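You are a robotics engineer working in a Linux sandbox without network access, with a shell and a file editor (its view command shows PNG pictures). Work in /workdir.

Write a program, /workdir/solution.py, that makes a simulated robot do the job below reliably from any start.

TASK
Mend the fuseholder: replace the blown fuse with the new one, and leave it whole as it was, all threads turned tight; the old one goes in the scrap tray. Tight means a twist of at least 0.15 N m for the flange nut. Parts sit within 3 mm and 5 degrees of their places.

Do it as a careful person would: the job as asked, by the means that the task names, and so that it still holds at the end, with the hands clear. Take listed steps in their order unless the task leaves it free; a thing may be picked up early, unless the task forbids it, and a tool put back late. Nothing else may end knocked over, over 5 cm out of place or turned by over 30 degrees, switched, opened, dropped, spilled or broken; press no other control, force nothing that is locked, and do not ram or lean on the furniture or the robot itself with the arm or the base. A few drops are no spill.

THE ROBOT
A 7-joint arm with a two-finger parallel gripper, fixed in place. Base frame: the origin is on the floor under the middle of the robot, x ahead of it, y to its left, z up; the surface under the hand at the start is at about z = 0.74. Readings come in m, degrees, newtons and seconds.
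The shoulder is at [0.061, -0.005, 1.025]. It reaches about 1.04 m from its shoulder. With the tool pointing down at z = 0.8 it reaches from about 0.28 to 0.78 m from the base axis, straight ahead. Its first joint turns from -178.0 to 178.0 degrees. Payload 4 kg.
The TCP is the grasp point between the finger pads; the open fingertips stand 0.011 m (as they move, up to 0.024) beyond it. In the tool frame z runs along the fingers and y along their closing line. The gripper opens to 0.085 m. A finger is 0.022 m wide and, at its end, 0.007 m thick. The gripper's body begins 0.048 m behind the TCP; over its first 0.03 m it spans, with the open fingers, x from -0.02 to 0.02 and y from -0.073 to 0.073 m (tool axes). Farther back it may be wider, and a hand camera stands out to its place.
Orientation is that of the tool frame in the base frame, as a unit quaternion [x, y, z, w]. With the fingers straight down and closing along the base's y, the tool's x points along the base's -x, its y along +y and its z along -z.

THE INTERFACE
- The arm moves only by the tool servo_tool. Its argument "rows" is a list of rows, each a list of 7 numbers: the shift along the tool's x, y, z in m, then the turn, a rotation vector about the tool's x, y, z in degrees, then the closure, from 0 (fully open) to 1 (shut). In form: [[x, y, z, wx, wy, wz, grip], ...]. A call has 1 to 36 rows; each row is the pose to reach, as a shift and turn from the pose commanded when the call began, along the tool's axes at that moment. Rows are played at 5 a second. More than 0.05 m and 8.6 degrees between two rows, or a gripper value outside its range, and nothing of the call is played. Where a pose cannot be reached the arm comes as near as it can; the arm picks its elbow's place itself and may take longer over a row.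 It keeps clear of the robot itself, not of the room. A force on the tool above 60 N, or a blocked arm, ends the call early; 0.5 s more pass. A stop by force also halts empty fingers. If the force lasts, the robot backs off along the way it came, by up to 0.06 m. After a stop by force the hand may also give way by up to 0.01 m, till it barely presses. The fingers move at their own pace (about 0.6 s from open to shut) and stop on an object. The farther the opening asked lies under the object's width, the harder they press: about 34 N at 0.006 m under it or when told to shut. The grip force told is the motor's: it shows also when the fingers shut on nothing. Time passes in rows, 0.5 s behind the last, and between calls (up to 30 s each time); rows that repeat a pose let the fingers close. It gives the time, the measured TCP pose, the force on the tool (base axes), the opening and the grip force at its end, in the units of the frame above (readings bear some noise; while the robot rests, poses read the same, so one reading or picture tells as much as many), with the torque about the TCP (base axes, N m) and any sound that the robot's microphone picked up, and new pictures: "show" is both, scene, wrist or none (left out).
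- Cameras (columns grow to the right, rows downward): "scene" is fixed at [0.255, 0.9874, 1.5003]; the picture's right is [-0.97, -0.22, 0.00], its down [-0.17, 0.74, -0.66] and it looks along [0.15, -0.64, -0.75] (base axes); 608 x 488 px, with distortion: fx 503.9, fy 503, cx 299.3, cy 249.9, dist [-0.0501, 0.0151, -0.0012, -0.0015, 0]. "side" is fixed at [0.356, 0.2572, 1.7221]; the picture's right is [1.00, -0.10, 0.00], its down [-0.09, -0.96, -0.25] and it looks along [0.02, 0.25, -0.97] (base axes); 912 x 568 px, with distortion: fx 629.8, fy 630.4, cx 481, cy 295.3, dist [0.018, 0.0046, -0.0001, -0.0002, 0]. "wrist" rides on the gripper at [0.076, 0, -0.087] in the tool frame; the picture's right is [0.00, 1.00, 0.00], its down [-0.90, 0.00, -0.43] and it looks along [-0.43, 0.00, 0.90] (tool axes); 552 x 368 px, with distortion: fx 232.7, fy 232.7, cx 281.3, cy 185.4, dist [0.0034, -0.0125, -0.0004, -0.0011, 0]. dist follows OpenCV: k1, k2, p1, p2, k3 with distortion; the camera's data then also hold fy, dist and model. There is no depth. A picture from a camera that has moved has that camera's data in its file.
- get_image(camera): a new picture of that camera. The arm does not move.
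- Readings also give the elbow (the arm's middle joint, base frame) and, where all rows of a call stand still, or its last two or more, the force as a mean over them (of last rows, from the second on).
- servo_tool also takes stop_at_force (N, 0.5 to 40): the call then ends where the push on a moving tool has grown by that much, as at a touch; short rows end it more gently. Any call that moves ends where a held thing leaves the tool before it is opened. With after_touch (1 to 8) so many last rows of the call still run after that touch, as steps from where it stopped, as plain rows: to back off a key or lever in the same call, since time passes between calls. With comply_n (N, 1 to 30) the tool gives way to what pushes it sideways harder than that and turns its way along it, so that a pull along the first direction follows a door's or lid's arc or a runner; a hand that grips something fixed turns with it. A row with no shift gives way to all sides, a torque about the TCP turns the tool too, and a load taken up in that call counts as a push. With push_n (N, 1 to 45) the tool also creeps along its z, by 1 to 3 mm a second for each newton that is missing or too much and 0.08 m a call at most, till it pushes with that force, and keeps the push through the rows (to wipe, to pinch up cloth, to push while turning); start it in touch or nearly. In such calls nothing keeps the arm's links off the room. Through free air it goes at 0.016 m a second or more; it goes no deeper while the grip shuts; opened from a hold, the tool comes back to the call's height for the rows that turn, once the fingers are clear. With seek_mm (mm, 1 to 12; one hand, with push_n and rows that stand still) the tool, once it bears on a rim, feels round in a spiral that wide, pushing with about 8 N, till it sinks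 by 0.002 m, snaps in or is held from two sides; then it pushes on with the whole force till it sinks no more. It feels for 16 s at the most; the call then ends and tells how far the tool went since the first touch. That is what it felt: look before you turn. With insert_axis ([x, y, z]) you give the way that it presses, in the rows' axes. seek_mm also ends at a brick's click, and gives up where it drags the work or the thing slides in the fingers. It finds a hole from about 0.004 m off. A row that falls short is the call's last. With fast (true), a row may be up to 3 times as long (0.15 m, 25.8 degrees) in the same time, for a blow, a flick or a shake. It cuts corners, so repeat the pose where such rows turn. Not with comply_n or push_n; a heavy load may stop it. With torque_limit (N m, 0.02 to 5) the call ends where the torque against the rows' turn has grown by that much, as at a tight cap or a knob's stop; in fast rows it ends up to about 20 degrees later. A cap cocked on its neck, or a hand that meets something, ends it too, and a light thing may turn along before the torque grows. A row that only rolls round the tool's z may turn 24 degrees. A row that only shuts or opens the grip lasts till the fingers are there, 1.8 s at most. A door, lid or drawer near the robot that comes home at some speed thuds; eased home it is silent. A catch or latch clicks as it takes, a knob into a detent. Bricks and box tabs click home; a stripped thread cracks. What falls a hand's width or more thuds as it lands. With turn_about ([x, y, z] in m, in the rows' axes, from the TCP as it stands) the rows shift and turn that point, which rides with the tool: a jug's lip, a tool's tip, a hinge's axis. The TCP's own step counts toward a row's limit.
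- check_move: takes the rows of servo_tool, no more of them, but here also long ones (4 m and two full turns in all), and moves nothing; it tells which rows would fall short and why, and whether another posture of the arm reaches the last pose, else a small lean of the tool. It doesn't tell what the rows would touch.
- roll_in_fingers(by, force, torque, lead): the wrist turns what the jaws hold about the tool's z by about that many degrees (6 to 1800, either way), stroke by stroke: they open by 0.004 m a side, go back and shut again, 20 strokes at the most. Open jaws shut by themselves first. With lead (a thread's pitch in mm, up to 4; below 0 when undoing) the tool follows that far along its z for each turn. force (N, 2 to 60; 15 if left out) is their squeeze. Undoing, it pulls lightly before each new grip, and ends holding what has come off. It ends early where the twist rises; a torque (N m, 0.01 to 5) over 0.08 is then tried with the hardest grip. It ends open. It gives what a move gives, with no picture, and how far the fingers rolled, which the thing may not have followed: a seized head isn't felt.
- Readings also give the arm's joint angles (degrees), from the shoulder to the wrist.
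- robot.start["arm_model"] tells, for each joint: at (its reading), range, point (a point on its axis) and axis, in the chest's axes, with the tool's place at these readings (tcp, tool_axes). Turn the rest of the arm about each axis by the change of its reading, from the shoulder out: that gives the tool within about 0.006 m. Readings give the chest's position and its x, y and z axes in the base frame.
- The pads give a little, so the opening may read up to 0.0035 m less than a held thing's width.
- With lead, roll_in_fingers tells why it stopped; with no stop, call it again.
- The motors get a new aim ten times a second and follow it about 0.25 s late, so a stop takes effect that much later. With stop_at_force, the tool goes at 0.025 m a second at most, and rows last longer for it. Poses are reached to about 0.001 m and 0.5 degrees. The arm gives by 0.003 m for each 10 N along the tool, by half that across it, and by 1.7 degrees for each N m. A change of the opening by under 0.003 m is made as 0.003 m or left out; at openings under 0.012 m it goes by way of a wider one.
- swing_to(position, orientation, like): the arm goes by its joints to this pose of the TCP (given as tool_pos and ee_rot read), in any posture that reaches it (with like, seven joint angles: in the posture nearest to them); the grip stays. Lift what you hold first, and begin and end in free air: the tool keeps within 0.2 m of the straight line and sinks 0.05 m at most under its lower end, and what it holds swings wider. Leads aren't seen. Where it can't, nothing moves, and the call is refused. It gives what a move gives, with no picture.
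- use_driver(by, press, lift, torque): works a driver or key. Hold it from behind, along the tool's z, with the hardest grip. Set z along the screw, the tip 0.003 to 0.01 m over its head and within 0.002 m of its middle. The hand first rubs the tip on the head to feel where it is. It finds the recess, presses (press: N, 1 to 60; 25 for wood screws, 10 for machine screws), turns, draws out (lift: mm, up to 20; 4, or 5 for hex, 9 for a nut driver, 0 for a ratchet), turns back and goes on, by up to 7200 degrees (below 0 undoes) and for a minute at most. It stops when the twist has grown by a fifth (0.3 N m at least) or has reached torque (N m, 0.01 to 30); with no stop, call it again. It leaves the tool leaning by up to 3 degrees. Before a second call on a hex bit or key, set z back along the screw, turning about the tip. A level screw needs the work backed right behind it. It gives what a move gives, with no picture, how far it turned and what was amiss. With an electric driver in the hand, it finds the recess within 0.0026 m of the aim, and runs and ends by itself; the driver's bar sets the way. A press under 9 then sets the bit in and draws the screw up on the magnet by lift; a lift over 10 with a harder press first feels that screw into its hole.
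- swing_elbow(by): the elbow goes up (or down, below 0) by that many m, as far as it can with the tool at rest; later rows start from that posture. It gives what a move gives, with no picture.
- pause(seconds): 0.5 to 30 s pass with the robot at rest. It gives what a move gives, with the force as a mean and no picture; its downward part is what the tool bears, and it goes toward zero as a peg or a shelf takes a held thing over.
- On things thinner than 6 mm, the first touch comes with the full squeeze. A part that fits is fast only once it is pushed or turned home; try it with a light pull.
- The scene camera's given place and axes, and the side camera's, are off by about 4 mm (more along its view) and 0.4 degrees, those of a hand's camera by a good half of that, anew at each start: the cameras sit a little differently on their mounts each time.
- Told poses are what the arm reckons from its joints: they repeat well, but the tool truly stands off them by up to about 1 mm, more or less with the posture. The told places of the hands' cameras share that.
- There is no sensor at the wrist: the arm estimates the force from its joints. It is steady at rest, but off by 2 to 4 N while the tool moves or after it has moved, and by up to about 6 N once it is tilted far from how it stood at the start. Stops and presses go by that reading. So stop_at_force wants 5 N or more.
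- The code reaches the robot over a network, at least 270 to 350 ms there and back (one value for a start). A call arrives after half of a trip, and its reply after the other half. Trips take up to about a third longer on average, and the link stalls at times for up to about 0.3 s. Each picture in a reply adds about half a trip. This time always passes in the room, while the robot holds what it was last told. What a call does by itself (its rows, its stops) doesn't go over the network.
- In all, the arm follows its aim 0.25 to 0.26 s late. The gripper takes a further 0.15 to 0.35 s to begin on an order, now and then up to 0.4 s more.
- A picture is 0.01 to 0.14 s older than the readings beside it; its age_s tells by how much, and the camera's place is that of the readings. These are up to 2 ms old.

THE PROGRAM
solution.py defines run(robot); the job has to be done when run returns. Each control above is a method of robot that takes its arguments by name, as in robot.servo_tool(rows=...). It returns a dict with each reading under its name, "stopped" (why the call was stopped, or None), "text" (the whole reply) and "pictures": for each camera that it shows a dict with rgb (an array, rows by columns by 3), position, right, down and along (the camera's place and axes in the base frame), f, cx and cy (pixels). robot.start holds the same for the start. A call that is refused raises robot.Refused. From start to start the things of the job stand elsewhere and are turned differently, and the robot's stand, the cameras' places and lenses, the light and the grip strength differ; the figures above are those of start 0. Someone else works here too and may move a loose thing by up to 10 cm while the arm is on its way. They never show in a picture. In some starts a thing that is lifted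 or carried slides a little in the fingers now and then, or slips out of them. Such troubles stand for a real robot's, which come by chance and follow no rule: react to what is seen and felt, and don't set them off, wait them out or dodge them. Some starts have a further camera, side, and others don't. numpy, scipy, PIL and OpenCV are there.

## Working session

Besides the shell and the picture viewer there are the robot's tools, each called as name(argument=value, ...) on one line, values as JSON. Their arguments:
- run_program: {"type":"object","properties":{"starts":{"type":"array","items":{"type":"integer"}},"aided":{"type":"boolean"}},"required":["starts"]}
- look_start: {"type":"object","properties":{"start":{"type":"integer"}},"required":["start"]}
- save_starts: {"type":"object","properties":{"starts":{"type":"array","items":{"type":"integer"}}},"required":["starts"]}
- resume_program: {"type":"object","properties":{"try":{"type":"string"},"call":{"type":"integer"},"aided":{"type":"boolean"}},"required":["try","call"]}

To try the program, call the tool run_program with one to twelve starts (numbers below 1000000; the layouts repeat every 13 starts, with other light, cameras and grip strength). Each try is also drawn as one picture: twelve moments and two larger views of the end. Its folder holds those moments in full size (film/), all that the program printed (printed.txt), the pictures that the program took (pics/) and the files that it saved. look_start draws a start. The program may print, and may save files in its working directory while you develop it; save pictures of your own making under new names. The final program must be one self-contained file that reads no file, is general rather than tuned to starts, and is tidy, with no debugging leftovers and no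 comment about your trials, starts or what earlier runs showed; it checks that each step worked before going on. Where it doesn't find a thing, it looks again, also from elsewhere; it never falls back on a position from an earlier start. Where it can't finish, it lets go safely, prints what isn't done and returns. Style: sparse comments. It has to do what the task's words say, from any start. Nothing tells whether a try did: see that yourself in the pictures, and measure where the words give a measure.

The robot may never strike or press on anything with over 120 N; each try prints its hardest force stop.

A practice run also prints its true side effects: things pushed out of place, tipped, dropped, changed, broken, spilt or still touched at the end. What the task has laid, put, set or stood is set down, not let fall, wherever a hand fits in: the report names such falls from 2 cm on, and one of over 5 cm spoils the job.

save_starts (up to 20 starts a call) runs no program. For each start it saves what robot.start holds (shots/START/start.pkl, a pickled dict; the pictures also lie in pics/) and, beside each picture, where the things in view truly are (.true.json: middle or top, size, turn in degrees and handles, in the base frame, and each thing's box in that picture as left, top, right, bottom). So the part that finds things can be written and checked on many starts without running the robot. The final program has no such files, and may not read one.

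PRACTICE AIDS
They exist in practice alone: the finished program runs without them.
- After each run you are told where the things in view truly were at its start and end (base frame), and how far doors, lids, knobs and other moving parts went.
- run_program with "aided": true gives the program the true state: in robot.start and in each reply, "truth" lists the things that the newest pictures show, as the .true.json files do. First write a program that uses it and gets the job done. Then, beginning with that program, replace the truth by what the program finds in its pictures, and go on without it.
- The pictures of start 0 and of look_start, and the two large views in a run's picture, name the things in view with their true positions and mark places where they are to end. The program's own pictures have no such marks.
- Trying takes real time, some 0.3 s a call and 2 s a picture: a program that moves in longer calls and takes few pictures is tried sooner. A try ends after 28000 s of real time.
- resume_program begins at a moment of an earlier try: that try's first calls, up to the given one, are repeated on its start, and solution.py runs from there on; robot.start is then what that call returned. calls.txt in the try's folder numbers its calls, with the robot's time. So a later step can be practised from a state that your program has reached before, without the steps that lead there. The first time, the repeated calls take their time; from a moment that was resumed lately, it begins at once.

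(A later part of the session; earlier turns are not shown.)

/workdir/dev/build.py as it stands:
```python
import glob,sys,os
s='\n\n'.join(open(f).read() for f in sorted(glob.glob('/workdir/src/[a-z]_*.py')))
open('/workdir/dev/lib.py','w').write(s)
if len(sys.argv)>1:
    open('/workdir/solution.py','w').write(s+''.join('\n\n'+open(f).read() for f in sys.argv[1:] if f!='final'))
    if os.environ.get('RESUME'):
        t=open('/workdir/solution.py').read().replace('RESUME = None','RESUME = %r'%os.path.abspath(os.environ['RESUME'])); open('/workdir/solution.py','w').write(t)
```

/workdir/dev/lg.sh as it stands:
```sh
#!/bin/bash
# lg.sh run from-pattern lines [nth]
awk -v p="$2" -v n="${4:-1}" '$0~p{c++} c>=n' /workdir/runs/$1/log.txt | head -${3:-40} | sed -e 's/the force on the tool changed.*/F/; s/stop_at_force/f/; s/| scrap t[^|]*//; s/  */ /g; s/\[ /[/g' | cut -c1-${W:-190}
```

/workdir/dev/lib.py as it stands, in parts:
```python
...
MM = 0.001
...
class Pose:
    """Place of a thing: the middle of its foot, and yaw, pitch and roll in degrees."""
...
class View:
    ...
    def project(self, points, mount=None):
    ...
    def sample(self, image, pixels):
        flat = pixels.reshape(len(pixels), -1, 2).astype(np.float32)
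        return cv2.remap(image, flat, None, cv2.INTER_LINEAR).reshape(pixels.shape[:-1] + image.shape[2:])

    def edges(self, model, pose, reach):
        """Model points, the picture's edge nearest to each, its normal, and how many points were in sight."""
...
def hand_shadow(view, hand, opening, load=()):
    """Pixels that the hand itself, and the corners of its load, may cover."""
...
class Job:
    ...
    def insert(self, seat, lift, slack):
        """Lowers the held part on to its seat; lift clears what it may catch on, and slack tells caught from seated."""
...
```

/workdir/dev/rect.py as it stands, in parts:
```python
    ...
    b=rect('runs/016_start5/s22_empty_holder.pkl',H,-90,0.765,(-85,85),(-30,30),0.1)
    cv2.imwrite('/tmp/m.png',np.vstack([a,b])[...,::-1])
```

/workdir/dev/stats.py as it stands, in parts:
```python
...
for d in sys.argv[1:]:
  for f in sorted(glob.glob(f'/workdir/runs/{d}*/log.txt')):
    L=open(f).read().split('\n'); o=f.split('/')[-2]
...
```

```bash
cd /workdir && W=230 dev/lg.sh 022_start107 "> put_nut_on" 45 2; echo; W=230 dev/lg.sh 022_start101 "> put_cover_on" 90
```

```text
 666.6 > put_nut_on 1
 668.0 #238 1 [] at [-31.7 -0.1 70. 0. 0.1 -0. ] err [-0.6 -0.2 -0.1] F [-0.8 0.2 -0.8] Mz 0.0 op 30.0 gf 0.0 el 1.29 
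 668.0 > locate right nut 74.0 -5.0
 670.4 #239 8 [] at [90.2 -37.1 73.7 0. 0.2 -0.1] err [-0.7 -0.9 -0.3] F [0.5 1.3 2.3] Mz 0.02 op 30.0 gf 0.2 el 1.30 
 671.4 #240 1 ['show'] at [90.1 -37. 73.6 0. 0.1 -0. ] err [-0.7 -0.8 -0.4] F [0.5 1.3 2.4] Mz 0.03 op 30.0 gf 0.1 el 1.30 
 671.4 LOOK 22 new fus [0.7 -0.2 19.3] y0 t0 | flange [-31.1 0.4 23.3] y39 t0 | flange [84.9 -36.2 0.3] y30 t0 | amber c [-1.3 -115.5 -14.7] y0 t0 | blown f [215. -26.2 -10.7] y17 t0 
 671.4 fit 1 from [85.4 -36.4 0. 45.1 0. 0. ] to [85.2 -36.5 -0. 45.1 -0. -0. ] share 0.87
 671.4 < locate [85.2 -36.5 0. 0. 0. 0. ]
 671.4 > grasp right nut 29 -5.0
 672.6 #241 1 [] at [90.1 -37. 73.7 0. 0.1 -0. ] err [-0.4 -0.4 0.1] F [0.4 1.2 2.2] Mz 0.02 op 30.0 gf 0.1 el 1.30 
 675.4 #242 9 ['f'] at [90.3 -36.6 28.6 -0.2 0. 0.1] err [-0. -0.2 -0.4] F [-1.2 1.1 2.3] Mz 0.02 op 30.0 gf 0.0 el 1.28 
 676.8 #243 1 [] at [90.3 -36.5 28.9 -0.2 -0. 0.3] err [0.1 -0.1 -0.1] F [-1.4 1. 2.2] Mz 0.03 op 0.0 gf 32.0 el 1.28 
 678.2 #244 1 [] at [90.3 -36.5 28.9 -0.2 -0. 0.3] err [0.1 -0.1 -0.1] F [-1.2 1. 2.1] Mz 0.03 op 26.0 gf 0.2 el 1.28 
 678.2 ! grasp Trouble the right nut was not gripped squarely
 678.2 > recover the right nut was not gripped squarely
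 679.6 #245 1 [] at [90.3 -36.5 28.8 -0.2 -0. 0.3] err [0.1 -0.1 -0.2] F [-1.2 0.9 2.2] Mz 0.03 op 32.0 gf 0.0 el 1.28 
 681.2 #246 4 [] at [89.8 -36.1 59.7 -0.2 -0. 0.3] err [0.1 0.5 0.7] F [0.5 -0.1 -3.1] Mz -0.2 op 32.0 gf 0.0 el 1.30 
 681.2 < recover None
 681.2 > put_nut_on 1
 682.7 #247 1 [] at [89.9 -36.1 59.4 -0.2 -0. 0.3] err [0.1 0.4 0.4] F [0.5 -0.1 -3.3] Mz -0.21 op 28.8 gf 0.1 el 1.30 
 682.7 > locate right nut 74.0 -5.0
 683.8 #248 1 [] at [89.7 -36.2 73.7 -0.2 -0. 0.3] err [-0.1 0.5 -0.3] F [0. 0.3 0.3] Mz -0.06 op 28.8 gf 0.0 el 1.30 
 684.8 #249 1 ['show'] at [89.7 -36.2 73.3 -0.2 -0. 0.3] err [-0.1 0.5 -0.7] F [0. 0.4 0.1] Mz -0.05 op 28.8 gf 0.0 el 1.30 
 684.8 LOOK 23 new fus [0.7 -0.2 19.3] y0 t0 | flange [-31.1 0.4 23.3] y39 t0 | flange [125.2 -22.7 0.3] y27 t0 | amber c [-1.3 -115.5 -14.7] y0 t0 | blown f [215. -26.2 -10.7] y17 t0 
 684.8 fit 1 from [55.9 -40.3 0. 45.1 0. 0. ] to [55.4 -40.7 0. 45.1 -0. 0. ] share 0.12
 684.8 fit 1 from [125. -23.7 0. 45.1 0. 0. ] to [125.3 -23.6 -0. 45.1 -0. -0. ] share 0.92
 686.9 #250 4 [] at [130.5 -23.6 74.3 -0.1 0.2 -0.1] err [0.2 -0.1 0.3] F [0.4 0.7 2.1] Mz 0.07 op 28.8 gf 0.1 el 1.28 
 687.9 #251 1 ['show'] at [130.4 -23.6 74.7 -0.1 0.1 -0.1] err [0.2 -0. 0.7] F [0.3 0.6 2. ] Mz 0.07 op 28.8 gf 0.1 el 1.28 
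 687.9 LOOK 24 new fus [0.7 -0.2 19.3] y0 t0 | flange [-31.1 0.4 23.3] y39 t0 | flange [125.2 -22.7 0.3] y27 t0 | amber c [-1.3 -115.5 -14.7] y0 t0 | blown f [215. -26.2 -10.7] y17 t0 
 687.9 fit 1 from [124.8 -23.2 0. 45.1 0. 0. ] to [125.1 -23.3 -0. 45.1 -0. -0. ] share 0.90
 687.9 < locate [125.1 -23.3 0. 0. 0. 0. ]
 687.9 > grasp right nut 29 -5.0
 689.1 #252 1 [] at [130.4 -23.6 74.6 -0.1 0.1 -0.1] err [0.1 -0.4 -0.1] F [0.3 0.6 2.1] Mz 0.07 op 28.8 gf 0.0 el 1.28 
 691.9 #253 10 ['f'] at [131.6 -24.9 28.4 0. -0.1 -0.1] err [-0. -2.2 -0.6] F [2.5 -1.8 2. ] Mz 0.07 op 28.8 gf 0.0 el 1.26 
 693.5 #254 1 [] at [129.8 -23.7 28.6 0. 0. -0.3] err [-0.4 -0.1 -0.4] F [0. 1. 0.3] Mz 0.15 op 10.0 gf 39.7 el 1.26 
 693.5 < grasp None
 695.0 #255 4 [] at [130.3 -23.3 44.2 0. -0. -0.1] err [0.2 -0.1 0.2] F [1.2 1.3 -1.4] Mz 0.11 op 10.0 gf 39.8 el 1.27 
 695.0 > check_hold
 696.1 #256 1 ['show'] at [130.2 -23.5 43.8 0. 0. -0.3] err [-0. -0.2 -0.2] F [1.2 1.3 -1.3] Mz 0.11 op 10.0 gf 39.6 el 1.27 
 696.1 LOOK 25 new fus [0.7 -0.2 19.3] y0 t0 | flange [-31.1 0.4 23.3] y39 t0 | flange [125.9 -23.4 15.3] y28 t1 | amber c [-1.3 -115.5 -14.7] y0 t0 | blown f [215. -26.2 -10.7] y17 t0 
 696.1 HOLD right nut true-believed [0.5 0.2 -0.2] tilt 1
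 696.1 fit 1 from [125.4 -23.6 15.2 0. 0. -0.3] to [126.7 -23.7 15.7 0. 0. -0.2] share 0.58
 696.1 < check_hold None
 696.1 > insert 14 2.5
 698.7 #257 8 [] at [34.6 2.1 71.7 30.1 0. 0.1] err [-0.6 0.2 -0.3] F [0.8 1.7 2. ] Mz 0.01 op 10.0 gf 40.1 el 1.28 

 892.6 > put_cover_on
 894.4 #309 1 [] at [30.8 -0.3 69.6 0.1 0.2 0.2] err [-0.5 0.1 -0.2] F [-0.8 0.1 -2.4] Mz 0.09 op 64.0 gf 0.0 el 1.19 
 894.4 > locate cover 77.0 0.0
 896.6 #310 7 [] at [-0.7 -115.7 61.2 0.1 0.2 0.2] err [-1. 0.1 -0.8] F [-0.7 -0.1 -1. ] Mz 0.01 op 64.0 gf 0.0 el 1.28 
 897.6 #311 1 ['show'] at [-0.7 -115.7 61.3 0.1 0.2 0.2] err [-1. 0.1 -0.7] F [-0.7 0. -1.1] Mz 0.02 op 64.0 gf 0.0 el 1.28 
 897.6 LOOK 23 new fus [0.4 -1.5 18.6] y-0 t0 | flange [-30. -0.7 22.6] y46 t0 | flange [30.8 -0.8 22.6] y45 t0 | amber c [0.3 -114.6 -15.4] y-0 t0 | blown f [249.3 -41.2 -11.4] y12 t0 
 897.6 fit 1 from [0.1 -115. -15. 183. 0. 0. ] to [-0.7 -113.7 -15. 179.9 -0. 0. ] share 1.00
 897.6 < locate [-0.7 -113.7 -15. -0.1 0. 0. ]
 897.6 > grasp cover 32 0.0
 898.8 #312 1 [] at [-0.2 -113.5 61.3 -0.3 -0.1 -0.1] err [0.5 -0.2 0. ] F [-0.7 0.7 -1.4] Mz 0.05 op 64.0 gf 0.0 el 1.28 
 901.5 #313 9 ['f'] at [-0.4 -113.2 16.4 -0.3 -0.2 -0.2] err [0.6 0.1 -0.6] F [0. 0.7 -2.3] Mz 0.1 op 64.0 gf 0.0 el 1.26 
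 903.4 #314 1 [] at [-0.3 -113.4 16.7 -0.3 -0.5 0.1] err [0.5 -0.1 -0.3] F [-0.9 0.4 -1.1] Mz 0.0 op 43.6 gf 30.9 el 1.26 
 903.4 < grasp None
 905.0 #315 4 [] at [-0.1 -113. 31.6 -0.3 -0.5 0.1] err [0.9 -0. -0.4] F [0.5 1.4 -2.2] Mz -0.04 op 43.6 gf 30.8 el 1.27 
 905.0 > check_hold
 906.1 #316 1 ['show'] at [-0. -113.1 31.6 -0.3 -0.5 0.1] err [0.9 -0.1 -0.4] F [0.5 1.4 -2. ] Mz -0.04 op 43.6 gf 30.6 el 1.27 
 906.1 LOOK 24 new fus [0.4 -1.5 18.6] y-0 t0 | flange [-30. -0.7 22.6] y46 t0 | flange [30.8 -0.8 22.6] y45 t0 | amber c [0.3 -113.2 -0.4] y-0 t0 | blown f [249.3 -41.2 -11.4] y12 t0 
 906.1 HOLD cover true-believed [0.8 -0.1 -0.3] tilt 0
 906.1 fit 1 from [-0.5 -113.1 -0.1 -0.3 0. 0.1] to [-0.2 -112.7 -0.4 -0.2 -0.3 -0.1] share 0.95
 906.1 < check_hold None
 906.1 > insert 32 4.5
 907.6 #317 7 [] at [0.3 -57.1 79.2 -0.3 -0.2 -0.2] err [-40.5 -40.3 4.5] F [0.2 1.8 -1.3] Mz -0.09 op 32.4 gf 0.0 el 1.24 stopped in row 4: the held thing left the tool 
 907.6 ! insert Dropped the cover slipped out
 907.6 > recover the cover slipped out
 909.2 #318 1 [] at [0.4 -57.1 78.9 -0.2 -0. -0.1] err [0.1 -0.1 -0.3] F [-1. 0.7 -3.1] Mz 0.02 op 38.8 gf 0.0 el 1.24 
 910.9 #319 4 [] at [0.4 -57.1 109.1 -0.2 -0. -0.1] err [0.1 -0.1 -0.1] F [-0.8 0.8 -1.2] Mz -0.18 op 38.8 gf 0.0 el 1.26 
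 910.9 < recover None
 910.9 > put_cover_on
 912.3 #320 1 [] at [0.5 -57. 109.1 -0.2 -0. -0.1] err [0.2 -0.1 -0.1] F [-0.6 0.8 -1.9] Mz -0.15 op 64.0 gf 0.0 el 1.26 
 912.3 > locate cover 77.0 0.0
 913.6 #321 2 [] at [0.2 -57. 76.9 -0.2 -0. -0.1] err [0.5 -0.2 -0.1] F [-0.1 1.9 -1.6] Mz 0.24 op 64.0 gf 0.1 el 1.25 
 914.6 #322 1 ['show'] at [-0.2 -57.2 76.8 -0.2 -0. -0.1] err [0.1 -0. -0.2] F [-0.2 2. -2.1] Mz 0.25 op 64.0 gf 0.1 el 1.25 
 914.6 LOOK 25 new fus [0.4 -1.5 18.6] y-0 t0 | flange [-30. -0.7 22.6] y46 t0 | flange [30.8 -0.8 22.6] y45 t0 | amber c [0.3 -111.8 -15.4] y-1 t0 | blown f [249.3 -41.2 -11.4] y12 t0 
 914.6 fit 1 from [20.6 -42.3 0. 195. 0. 0. ] to [18.4 -43.3 -0. 194.5 -0. 0. ] share 0.10
 914.6 fit 1 from [-0.3 -44.5 0. 189. 0. 0. ] to [-0.5 -44.4 0. 188.4 0. -0. ] share 0.11
 914.6 fit 1 from [-5.8 -105. 0. 177. 0. 0. ] to [-4.4 -104.5 0. 175.8 -0. 0. ] share 0.20
 914.6 fit 1 from [-3.5 -104.9 0. 177. 0. 0. ] to [-2.1 -104.6 -0. 176.4 0. 0. ] share 0.35
 914.6 > seek cover
 917.0 #323 3 [] at [0.1 -57.7 150.3 -0.2 -0.1 0. ] err [-0. -0.6 0.3] F [-0.2 1.2 -1.9] Mz 0.1 op 64.0 gf 0.1 el 1.27 
 918.0 #324 1 ['show'] at [-0.1 -57.6 150.1 -0.2 -0.1 -0.1] err [-0.1 -0.4 0.1] F [-0.4 1.3 -2. ] Mz 0.09 op 64.0 gf 0.1 el 1.27 
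 918.0 LOOK 26 new fus [0.4 -1.5 18.6] y-0 t0 | flange [-30. -0.7 22.6] y46 t0 | flange [30.8 -0.8 22.6] y45 t0 | amber c [0.3 -111.8 -15.4] y-1 t0 | blown f [249.3 -41.2 -11.4] y12 t0 
 918.0 > sight cover
 918.0 < sight [-1.6 -110. -15. 177. 0. 0. ]
 918.0 < seek [-1.6 -110. -15. 177. 0. 0. ]
 920.5 #325 7 [] at [-2.1 -109.1 62.6 -2.8 0.3 0. ] err [0.3 1. 0.6] F [-1.8 0.6 -0.9] Mz 0.04 op 64.0 gf 0.2 el 1.28 
 921.6 #326 1 ['show'] at [-1.7 -109. 62.2 -2.8 0.3 0. ] err [0.6 0.8 0.2] F [-2.2 0.8 -1.3] Mz 0.05 op 64.0 gf 0.0 el 1.28 
 921.6 LOOK 27 new fus [0.4 -1.5 18.6] y-0 t0 | flange [-30. -0.7 22.6] y46 t0 | flange [30.8 -0.8 22.6] y45 t0 | amber c [0.3 -111.8 -15.4] y-1 t0 | blown f [249.3 -41.2 -11.4] y12 t0 
 921.6 fit 1 from [-1.6 -110. -15. 177. 0. 0. ] to [-0.2 -110.8 -14.9 179. -0. 0. ] share 1.00
 921.6 < locate [-0.2 -110.8 -15. -1. 0. 0. ]
 921.6 > grasp cover 32 0.0
 922.8 #327 1 [] at [-0.3 -110.8 62.2 -1. 0.3 0. ] err [-0.1 0.1 0. ] F [-0.8 1.1 -2.1] Mz 0.02 op 64.0 gf 0.1 el 1.28 
 925.6 #328 10 ['f'] at [-0.2 -111.3 16.5 -1. 0.1 -0. ] err [-0.3 -0.3 -0.5] F [-1.1 1.2 -1.3] Mz 0.21 op 64.0 gf 0.2 el 1.26 
 927.5 #329 1 [] at [-0.3 -111.1 16.8 -1. 0. 0.1] err [-0.3 -0.1 -0.2] F [-1.1 1.1 -1.6] Mz 0.22 op 43.2 gf 30.5 el 1.26 
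 927.5 < grasp None
 929.2 #330 4 [] at [-0.5 -111.4 32.1 -1. 0.2 0.1] err [-0.6 -0.2 0.1] F [-1.5 0.3 -2.2] Mz -0.01 op 43.2 gf 30.8 el 1.26 
 929.2 > check_hold
 930.2 #331 1 ['show'] at [-0.4 -111.3 31.4 -1. 0.1 -0. ] err [-0.5 -0.2 -0.6] F [-1.4 0.4 -2.2] Mz -0.02 op 43.2 gf 30.9 el 1.26 
 930.2 LOOK 28 new fus [0.4 -1.5 18.6] y-0 t0 | flange [-30. -0.7 22.6] y46 t0 | flange [30.8 -0.8 22.6] y45 t0 | amber c [0.3 -111.8 -0.4] y-1 t0 | blown f [249.3 -41.2 -11.4] y12 t0 
 930.2 HOLD cover true-believed [0.7 -0.4 -0. ] tilt 0
 930.2 fit 1 from [-0.3 -111.4 -0.4 -1. 0.1 -0. ] to [-0.3 -110.8 -0.4 -1. -0.2 -0.4] share 0.94
 930.2 < check_hold None
 930.2 > insert 32 4.5
 932.6 #332 7 [] at [-0.7 0.1 75.2 -0.1 -0. 0.3] err [-0.4 0.5 0.4] F [0.5 0.3 -0.8] Mz 0.07 op 43.2 gf 30.9 el 1.18 
 932.6 > check_hold
 933.6 #333 1 ['show'] at [0. -0.2 75.7 -0.1 0. 0.1] err [-0.1 -0.3 0.9] F [0.4 0.1 -1.2] Mz 0.08 op 43.2 gf 30.8 el 1.18 
 933.6 LOOK 29 new fus [0.4 -1.5 18.6] y-0 t0 | flange [-30. -0.7 22.6] y46 t0 | flange [30.8 -0.8 22.6] y45 t0 | amber c [0.4 -0. 43.6] y-0 t0 | blown f [249.3 -41.2 -11.4] y12 t0 
 933.6 HOLD cover true-believed [0.3 0.2 -0.3] tilt 0
 933.6 fit 1 from [0.1 -0.2 43.9 -0.1 -0. 0.1] to [1.5 0.3 43.4 -0. -0.3 -0.1] share 0.56
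 933.6 < check_hold None
 934.8 #334 1 [] at [-1.8 -0.4 72.9 -0.1 0. 0.1] err [-0.2 0.5 -0.4] F [0.2 1.1 -0.9] Mz 0.14 op 43.2 gf 30.5 el 1.18 
 939.7 #335 20 ['f'] at [-0.7 -0.2 43.1 -0.1 0. 0.4] err [0.7 -0.1 7.8] F [-0.4 0.5 -1.2] Mz -0.09 op 43.2 gf 31.2 el 1.17 stopped in row 20: F; the commanded pose now lies on the row's line, as far along as the t 
 941.2 #336 4 ['f'] at [-0.5 0. 43.2 -0.1 0.3 0.2] err [1. -0.1 7.9] F [0.4 -0.1 -1.6] Mz -0.07 op 43.2 gf 30.5 el 1.17 stopped in row 4: F; the commanded pose now lies on the row's line, as far along as the to 
 941.2 < insert None
 941.2 LETGO cover [0.8 0.6 10.9 -0. -0. -0. ]
 942.8 #337 1 [] at [-1.7 0.2 43.2 -0.1 0.3 0.2] err [-0.7 1. 0. ] F [-0.5 0. -2.2] Mz 0.05 op 60.4 gf 0.0 el 1.17 
 944.6 #338 5 [] at [-0.8 -0.4 88.7 -0.1 0.3 0.2] err [-0.5 -0.1 0.5] F [-1.3 0.6 -3.1] Mz 0.15 op 60.4 gf 0.1 el 1.19 
 946.4 #339 1 [] at [-1. -0.5 88. -0.1 0.3 0.1] err [-0.7 0. -0.2] F [-1.3 0.6 -3.2] Mz 0.15 op 0.0 gf 22.7 el 1.19 
 947.4 #340 1 [] at [-1.1 -0.4 76.7 -0.1 0. -0.3] err [-1. 0.5 0.5] F [-1.5 0.5 -2. ] Mz 0.04 op 0.0 gf 22.9 el 1.18 
 951.5 #341 16 ['f'] at [-0.2 -0.1 69.9 -0.1 -0.1 0.3] err [-0.2 0.1 24.7] F [-1.8 0.1 -0.2] Mz 0.2 op 0.0 gf 20.7 el 1.18 stopped in row 16: F; the commanded pose now lies on the row's line, as far along as the t heard: snap
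 952.6 #342 1 [] at [-0.2 0.2 75.4 -0.1 0.3 0. ] err [0.1 0.3 -0.8] F [-1.5 1.2 -2.6] Mz 0.04 op 0.0 gf 22.8 el 1.18 
 952.6 > probe 0 46.0
 953.6 #343 1 [] at [-0.3 0.1 77.3 -0.1 0.3 -0.1] err [-0.1 0.3 -0.9] F [-0.8 2. -2.4] Mz 0.04 op 0.0 gf 23.1 el 1.18 
 956.0 #344 10 ['f'] at [-1.2 -0.2 69.9 -0.1 0.3 -0.1] err [-1. 0.7 9.7] F [-3.1 0.7 -1.9] Mz 0.11 op 0.0 gf 20.6 el 1.18 stopped in row 8: F; the commanded pose now lies on the row's line, as far along as the to 
 957.6 #345 5 ['f'] at [-0.4 -0.2 69.8 -0.1 0.1 -0. ] err [-0.4 0.1 9.6] F [-0.8 0.2 -1.9] Mz 0.12 op 0.0 gf 20.5 el 1.18 stopped in row 4: F; the commanded pose now lies on the row's line, as far along as the to 
 958.9 #346 2 [] at [-0.2 0.5 82.4 -0.1 0.2 -0.1] err [0.7 0.4 0.6] F [-0.8 0.5 -2. ] Mz -0.13 op 0.0 gf 22.6 el 1.18 
 958.9 < probe 0.801
 958.9 < put_cover_on None
 960.1 #347 2 [] at [0.3 -0.1 141.3 -0.1 0.1 -0. ] err [0.6 -0.4 -0.5] F [-1.7 0.5 -3.2] Mz 0.03 op 0.0 gf 22.8 el 1.20 
 960.1 END holder [505.7 534.3 755.4 -45. 0. 0. ] mount [0.6 1. -1.7 0.1 -0. 0.2] cpu 7
```

```bash
cd /workdir && cat > dev/h.py <<'EOF'
import sys,pickle,glob,json,os
sys.path.insert(0,'/workdir/dev')
from lib import *
np.set_printoptions(precision=2,suppress=True,linewidth=200)
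def P(x): return None if x is None else Pose(np.array(x[:3])*MM,*x[3:])
def load(f):
    if not f.startswith('/'): f='/workdir/runs/'+f
    d=pickle.load(open(f,'rb')); v=View(d['pic'],d['mount']); v.hand=P(d['hand']); v.holder=P(d['holder']); v.hold=P(d['hold']); v.held=d['held']
    v.clear[hand_shadow(v,v.hand,d['opening'])]=0; v.d=d; v.name=f.split('runs/')[-1]; v.truth=d['truth']; return v
def draw(v,model=None,pose=None,sc=2,reach=2,mask=True):
    im=v.rgb.copy()
    if mask: im[v.clear<.5]=im[v.clear<.5]*.7+(0,50,0)
    im=cv2.resize(np.uint8(im),None,fx=sc,fy=sc,interpolation=cv2.INTER_CUBIC)
    if model is not None:
        l,s,a,n=v.edges(model,pose,reach); q=v.project(pose.p+l@pose.axes.T*MM)
        for p0,p1,aa in zip(q,s,a):
            e=abs((p0-p1)@aa); cv2.circle(im,tuple(np.int32((p0+.5)*sc*16-8)),12,(0,255,0) if e<.5 else (0,200,255) if e<1 else (255,0,255),-1,cv2.LINE_AA,4)
    return im
def ortho(v,w,u0=-170,u1=170,v0=-80,v1=80,sc=4,grid=20):
    us=np.arange(u0,u1,1/sc); vs=np.arange(v1,v0,-1/sc); U,V=np.meshgrid(us,vs)
    g=v.holder.p+np.dstack([U,V,np.full_like(U,w)])@v.holder.axes.T*MM
    im=np.uint8(v.sample(v.rgb,v.project(g)))
    if grid:
        for u in range(-400,400,grid):
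            for t in range(-400,400,grid):
                if u0<u<u1 and v0<t<v1: cv2.circle(im,(int((u-u0)*sc),int((v1-t)*sc)),2 if u%100==0 and t%100==0 else 1,(255,0,255),-1)
    return im
def mont(ims,cols,out='/tmp/m.png'):
    h=max(i.shape[0] for i in ims);w=max(i.shape[1] for i in ims);W=np.zeros((h*((len(ims)+cols-1)//cols),w*cols,3),np.uint8)
    for k,i in enumerate(ims): W[k//cols*h:k//cols*h+i.shape[0],k%cols*w:k%cols*w+i.shape[1]]=i
    cv2.imwrite(out,W[...,::-1])
EOF
python dev/build.py; python - <<'EOF'
import sys; sys.path.insert(0,'/workdir/dev')
from h import *
mont([draw(load(f),sc=1.5,mask=False) for f in ['022_start108/v017.pkl','022_start108/v018.pkl','022_start105/v018.pkl','022_start105/v021.pkl']],2)
EOF
```

```text
(no output)
```

View /tmp/m.png

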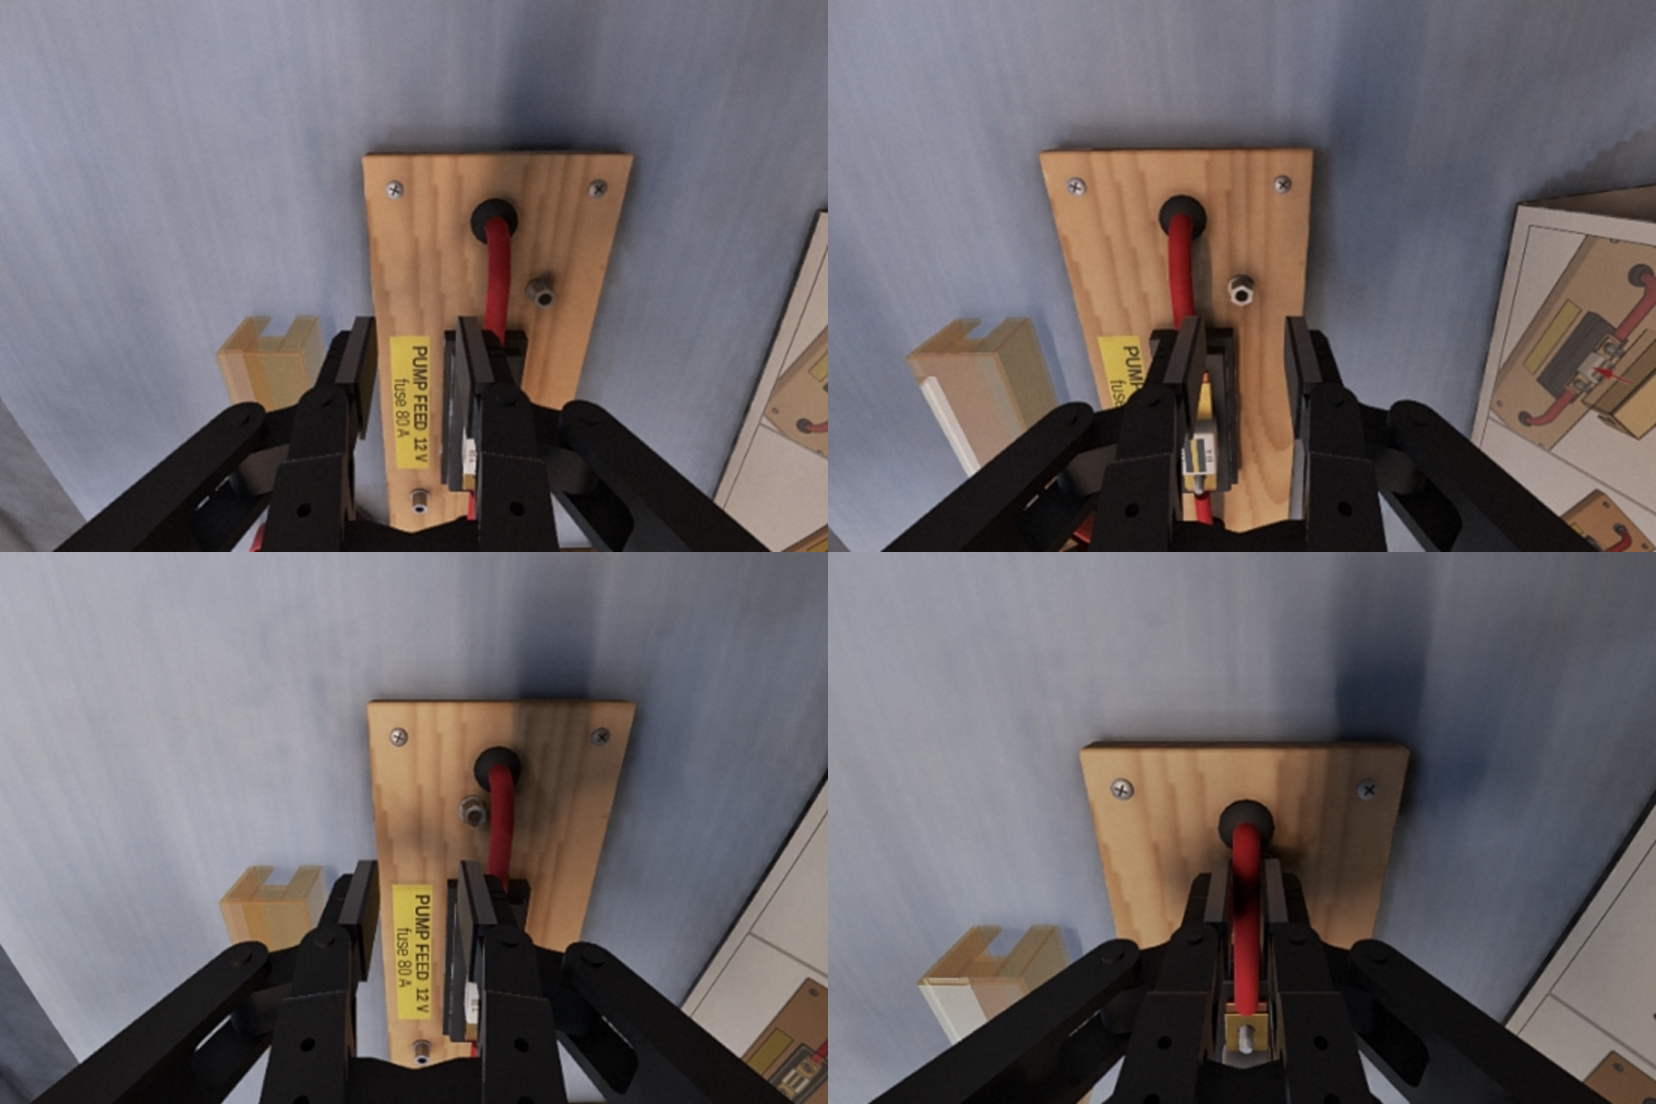

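```bash
cd /workdir && cat > dev/moves.py <<'EOF'
import sys,glob,pickle,numpy as np
for d in sys.argv[1:]:
  for run in sorted(glob.glob(f'/workdir/runs/{d}*')):
    last={}; out=[]
    for f in sorted(glob.glob(run+'/v*.pkl')):
        x=pickle.load(open(f,'rb')); seen={}
        for t in x['truth'] or []:
            if 'centre' not in t or 'nut' in t['name'] and 'driver' not in t['name']: continue
            n=t['name']; p=np.array(t['centre']); 
            if n in last and np.linalg.norm(p-last[n][0])>0.004 and abs(p[2]-last[n][0][2])<.001: out.append('%s %s moved %.0f yaw %.0f'%(f[-8:-4],n,np.linalg.norm(p-last[n][0])*1000,t['yaw']-last[n][1]))
            last[n]=p,t['yaw']
    print(run.split('/')[-1],out)
EOF
python dev/moves.py 020 021 022; cat start0/pics/000_side.json | head -c 600; python - <<'EOF'
import sys; sys.path.insert(0,'/workdir/dev')
from h import *
ims=[]
for s in (0,1,2,3,5,6):
    d=pickle.load(open(f'/workdir/shots/{s}/start.pkl','rb')); ims.append(d['pictures']['scene']['rgb'])
mont(ims,3)
EOF
```

```text
020_start1 []
020_start3 ['v014 blown fuse moved 9 yaw 1']
020_start4 ['v013 blown fuse moved 9 yaw 0']
020_start6 []
021_start10 ['v013 blown fuse moved 8 yaw 0']
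021_start11 []
021_start12 ['v013 blown fuse moved 8 yaw 0']
021_start2 ['v013 blown fuse moved 7 yaw 0']
021_start5 []
021_start7 []
021_start8 []
021_start9 ['v014 blown fuse moved 9 yaw -1']
022_start101 ['v013 blown fuse moved 8 yaw 0']
022_start102 []
022_start103 []
022_start104 []
022_start105 []
022_start106 ['v013 blown fuse moved 8 yaw 0']
022_start107 []
022_start108 []
022_start109 ['v013 blown fuse moved 8 yaw 1']
022_start110 ['v013 blown fuse moved 8 yaw 0']
022_start111 ['v013 blown fuse moved 6 yaw 0']
022_start112 []
{"position": [0.356, 0.2572, 1.7221], "right": [0.9954, -0.0963, 0.0], "down": [-0.0932, -0.9628, -0.2538], "along": [0.0244, 0.2526, -0.9673], "f": 629.8, "cx": 481.0, "cy": 295.3, "fy": 630.4, "dist": [0.018, 0.0046, -0.0001, -0.0002, 0], "model": "radial", "age_s": 0.076}
```

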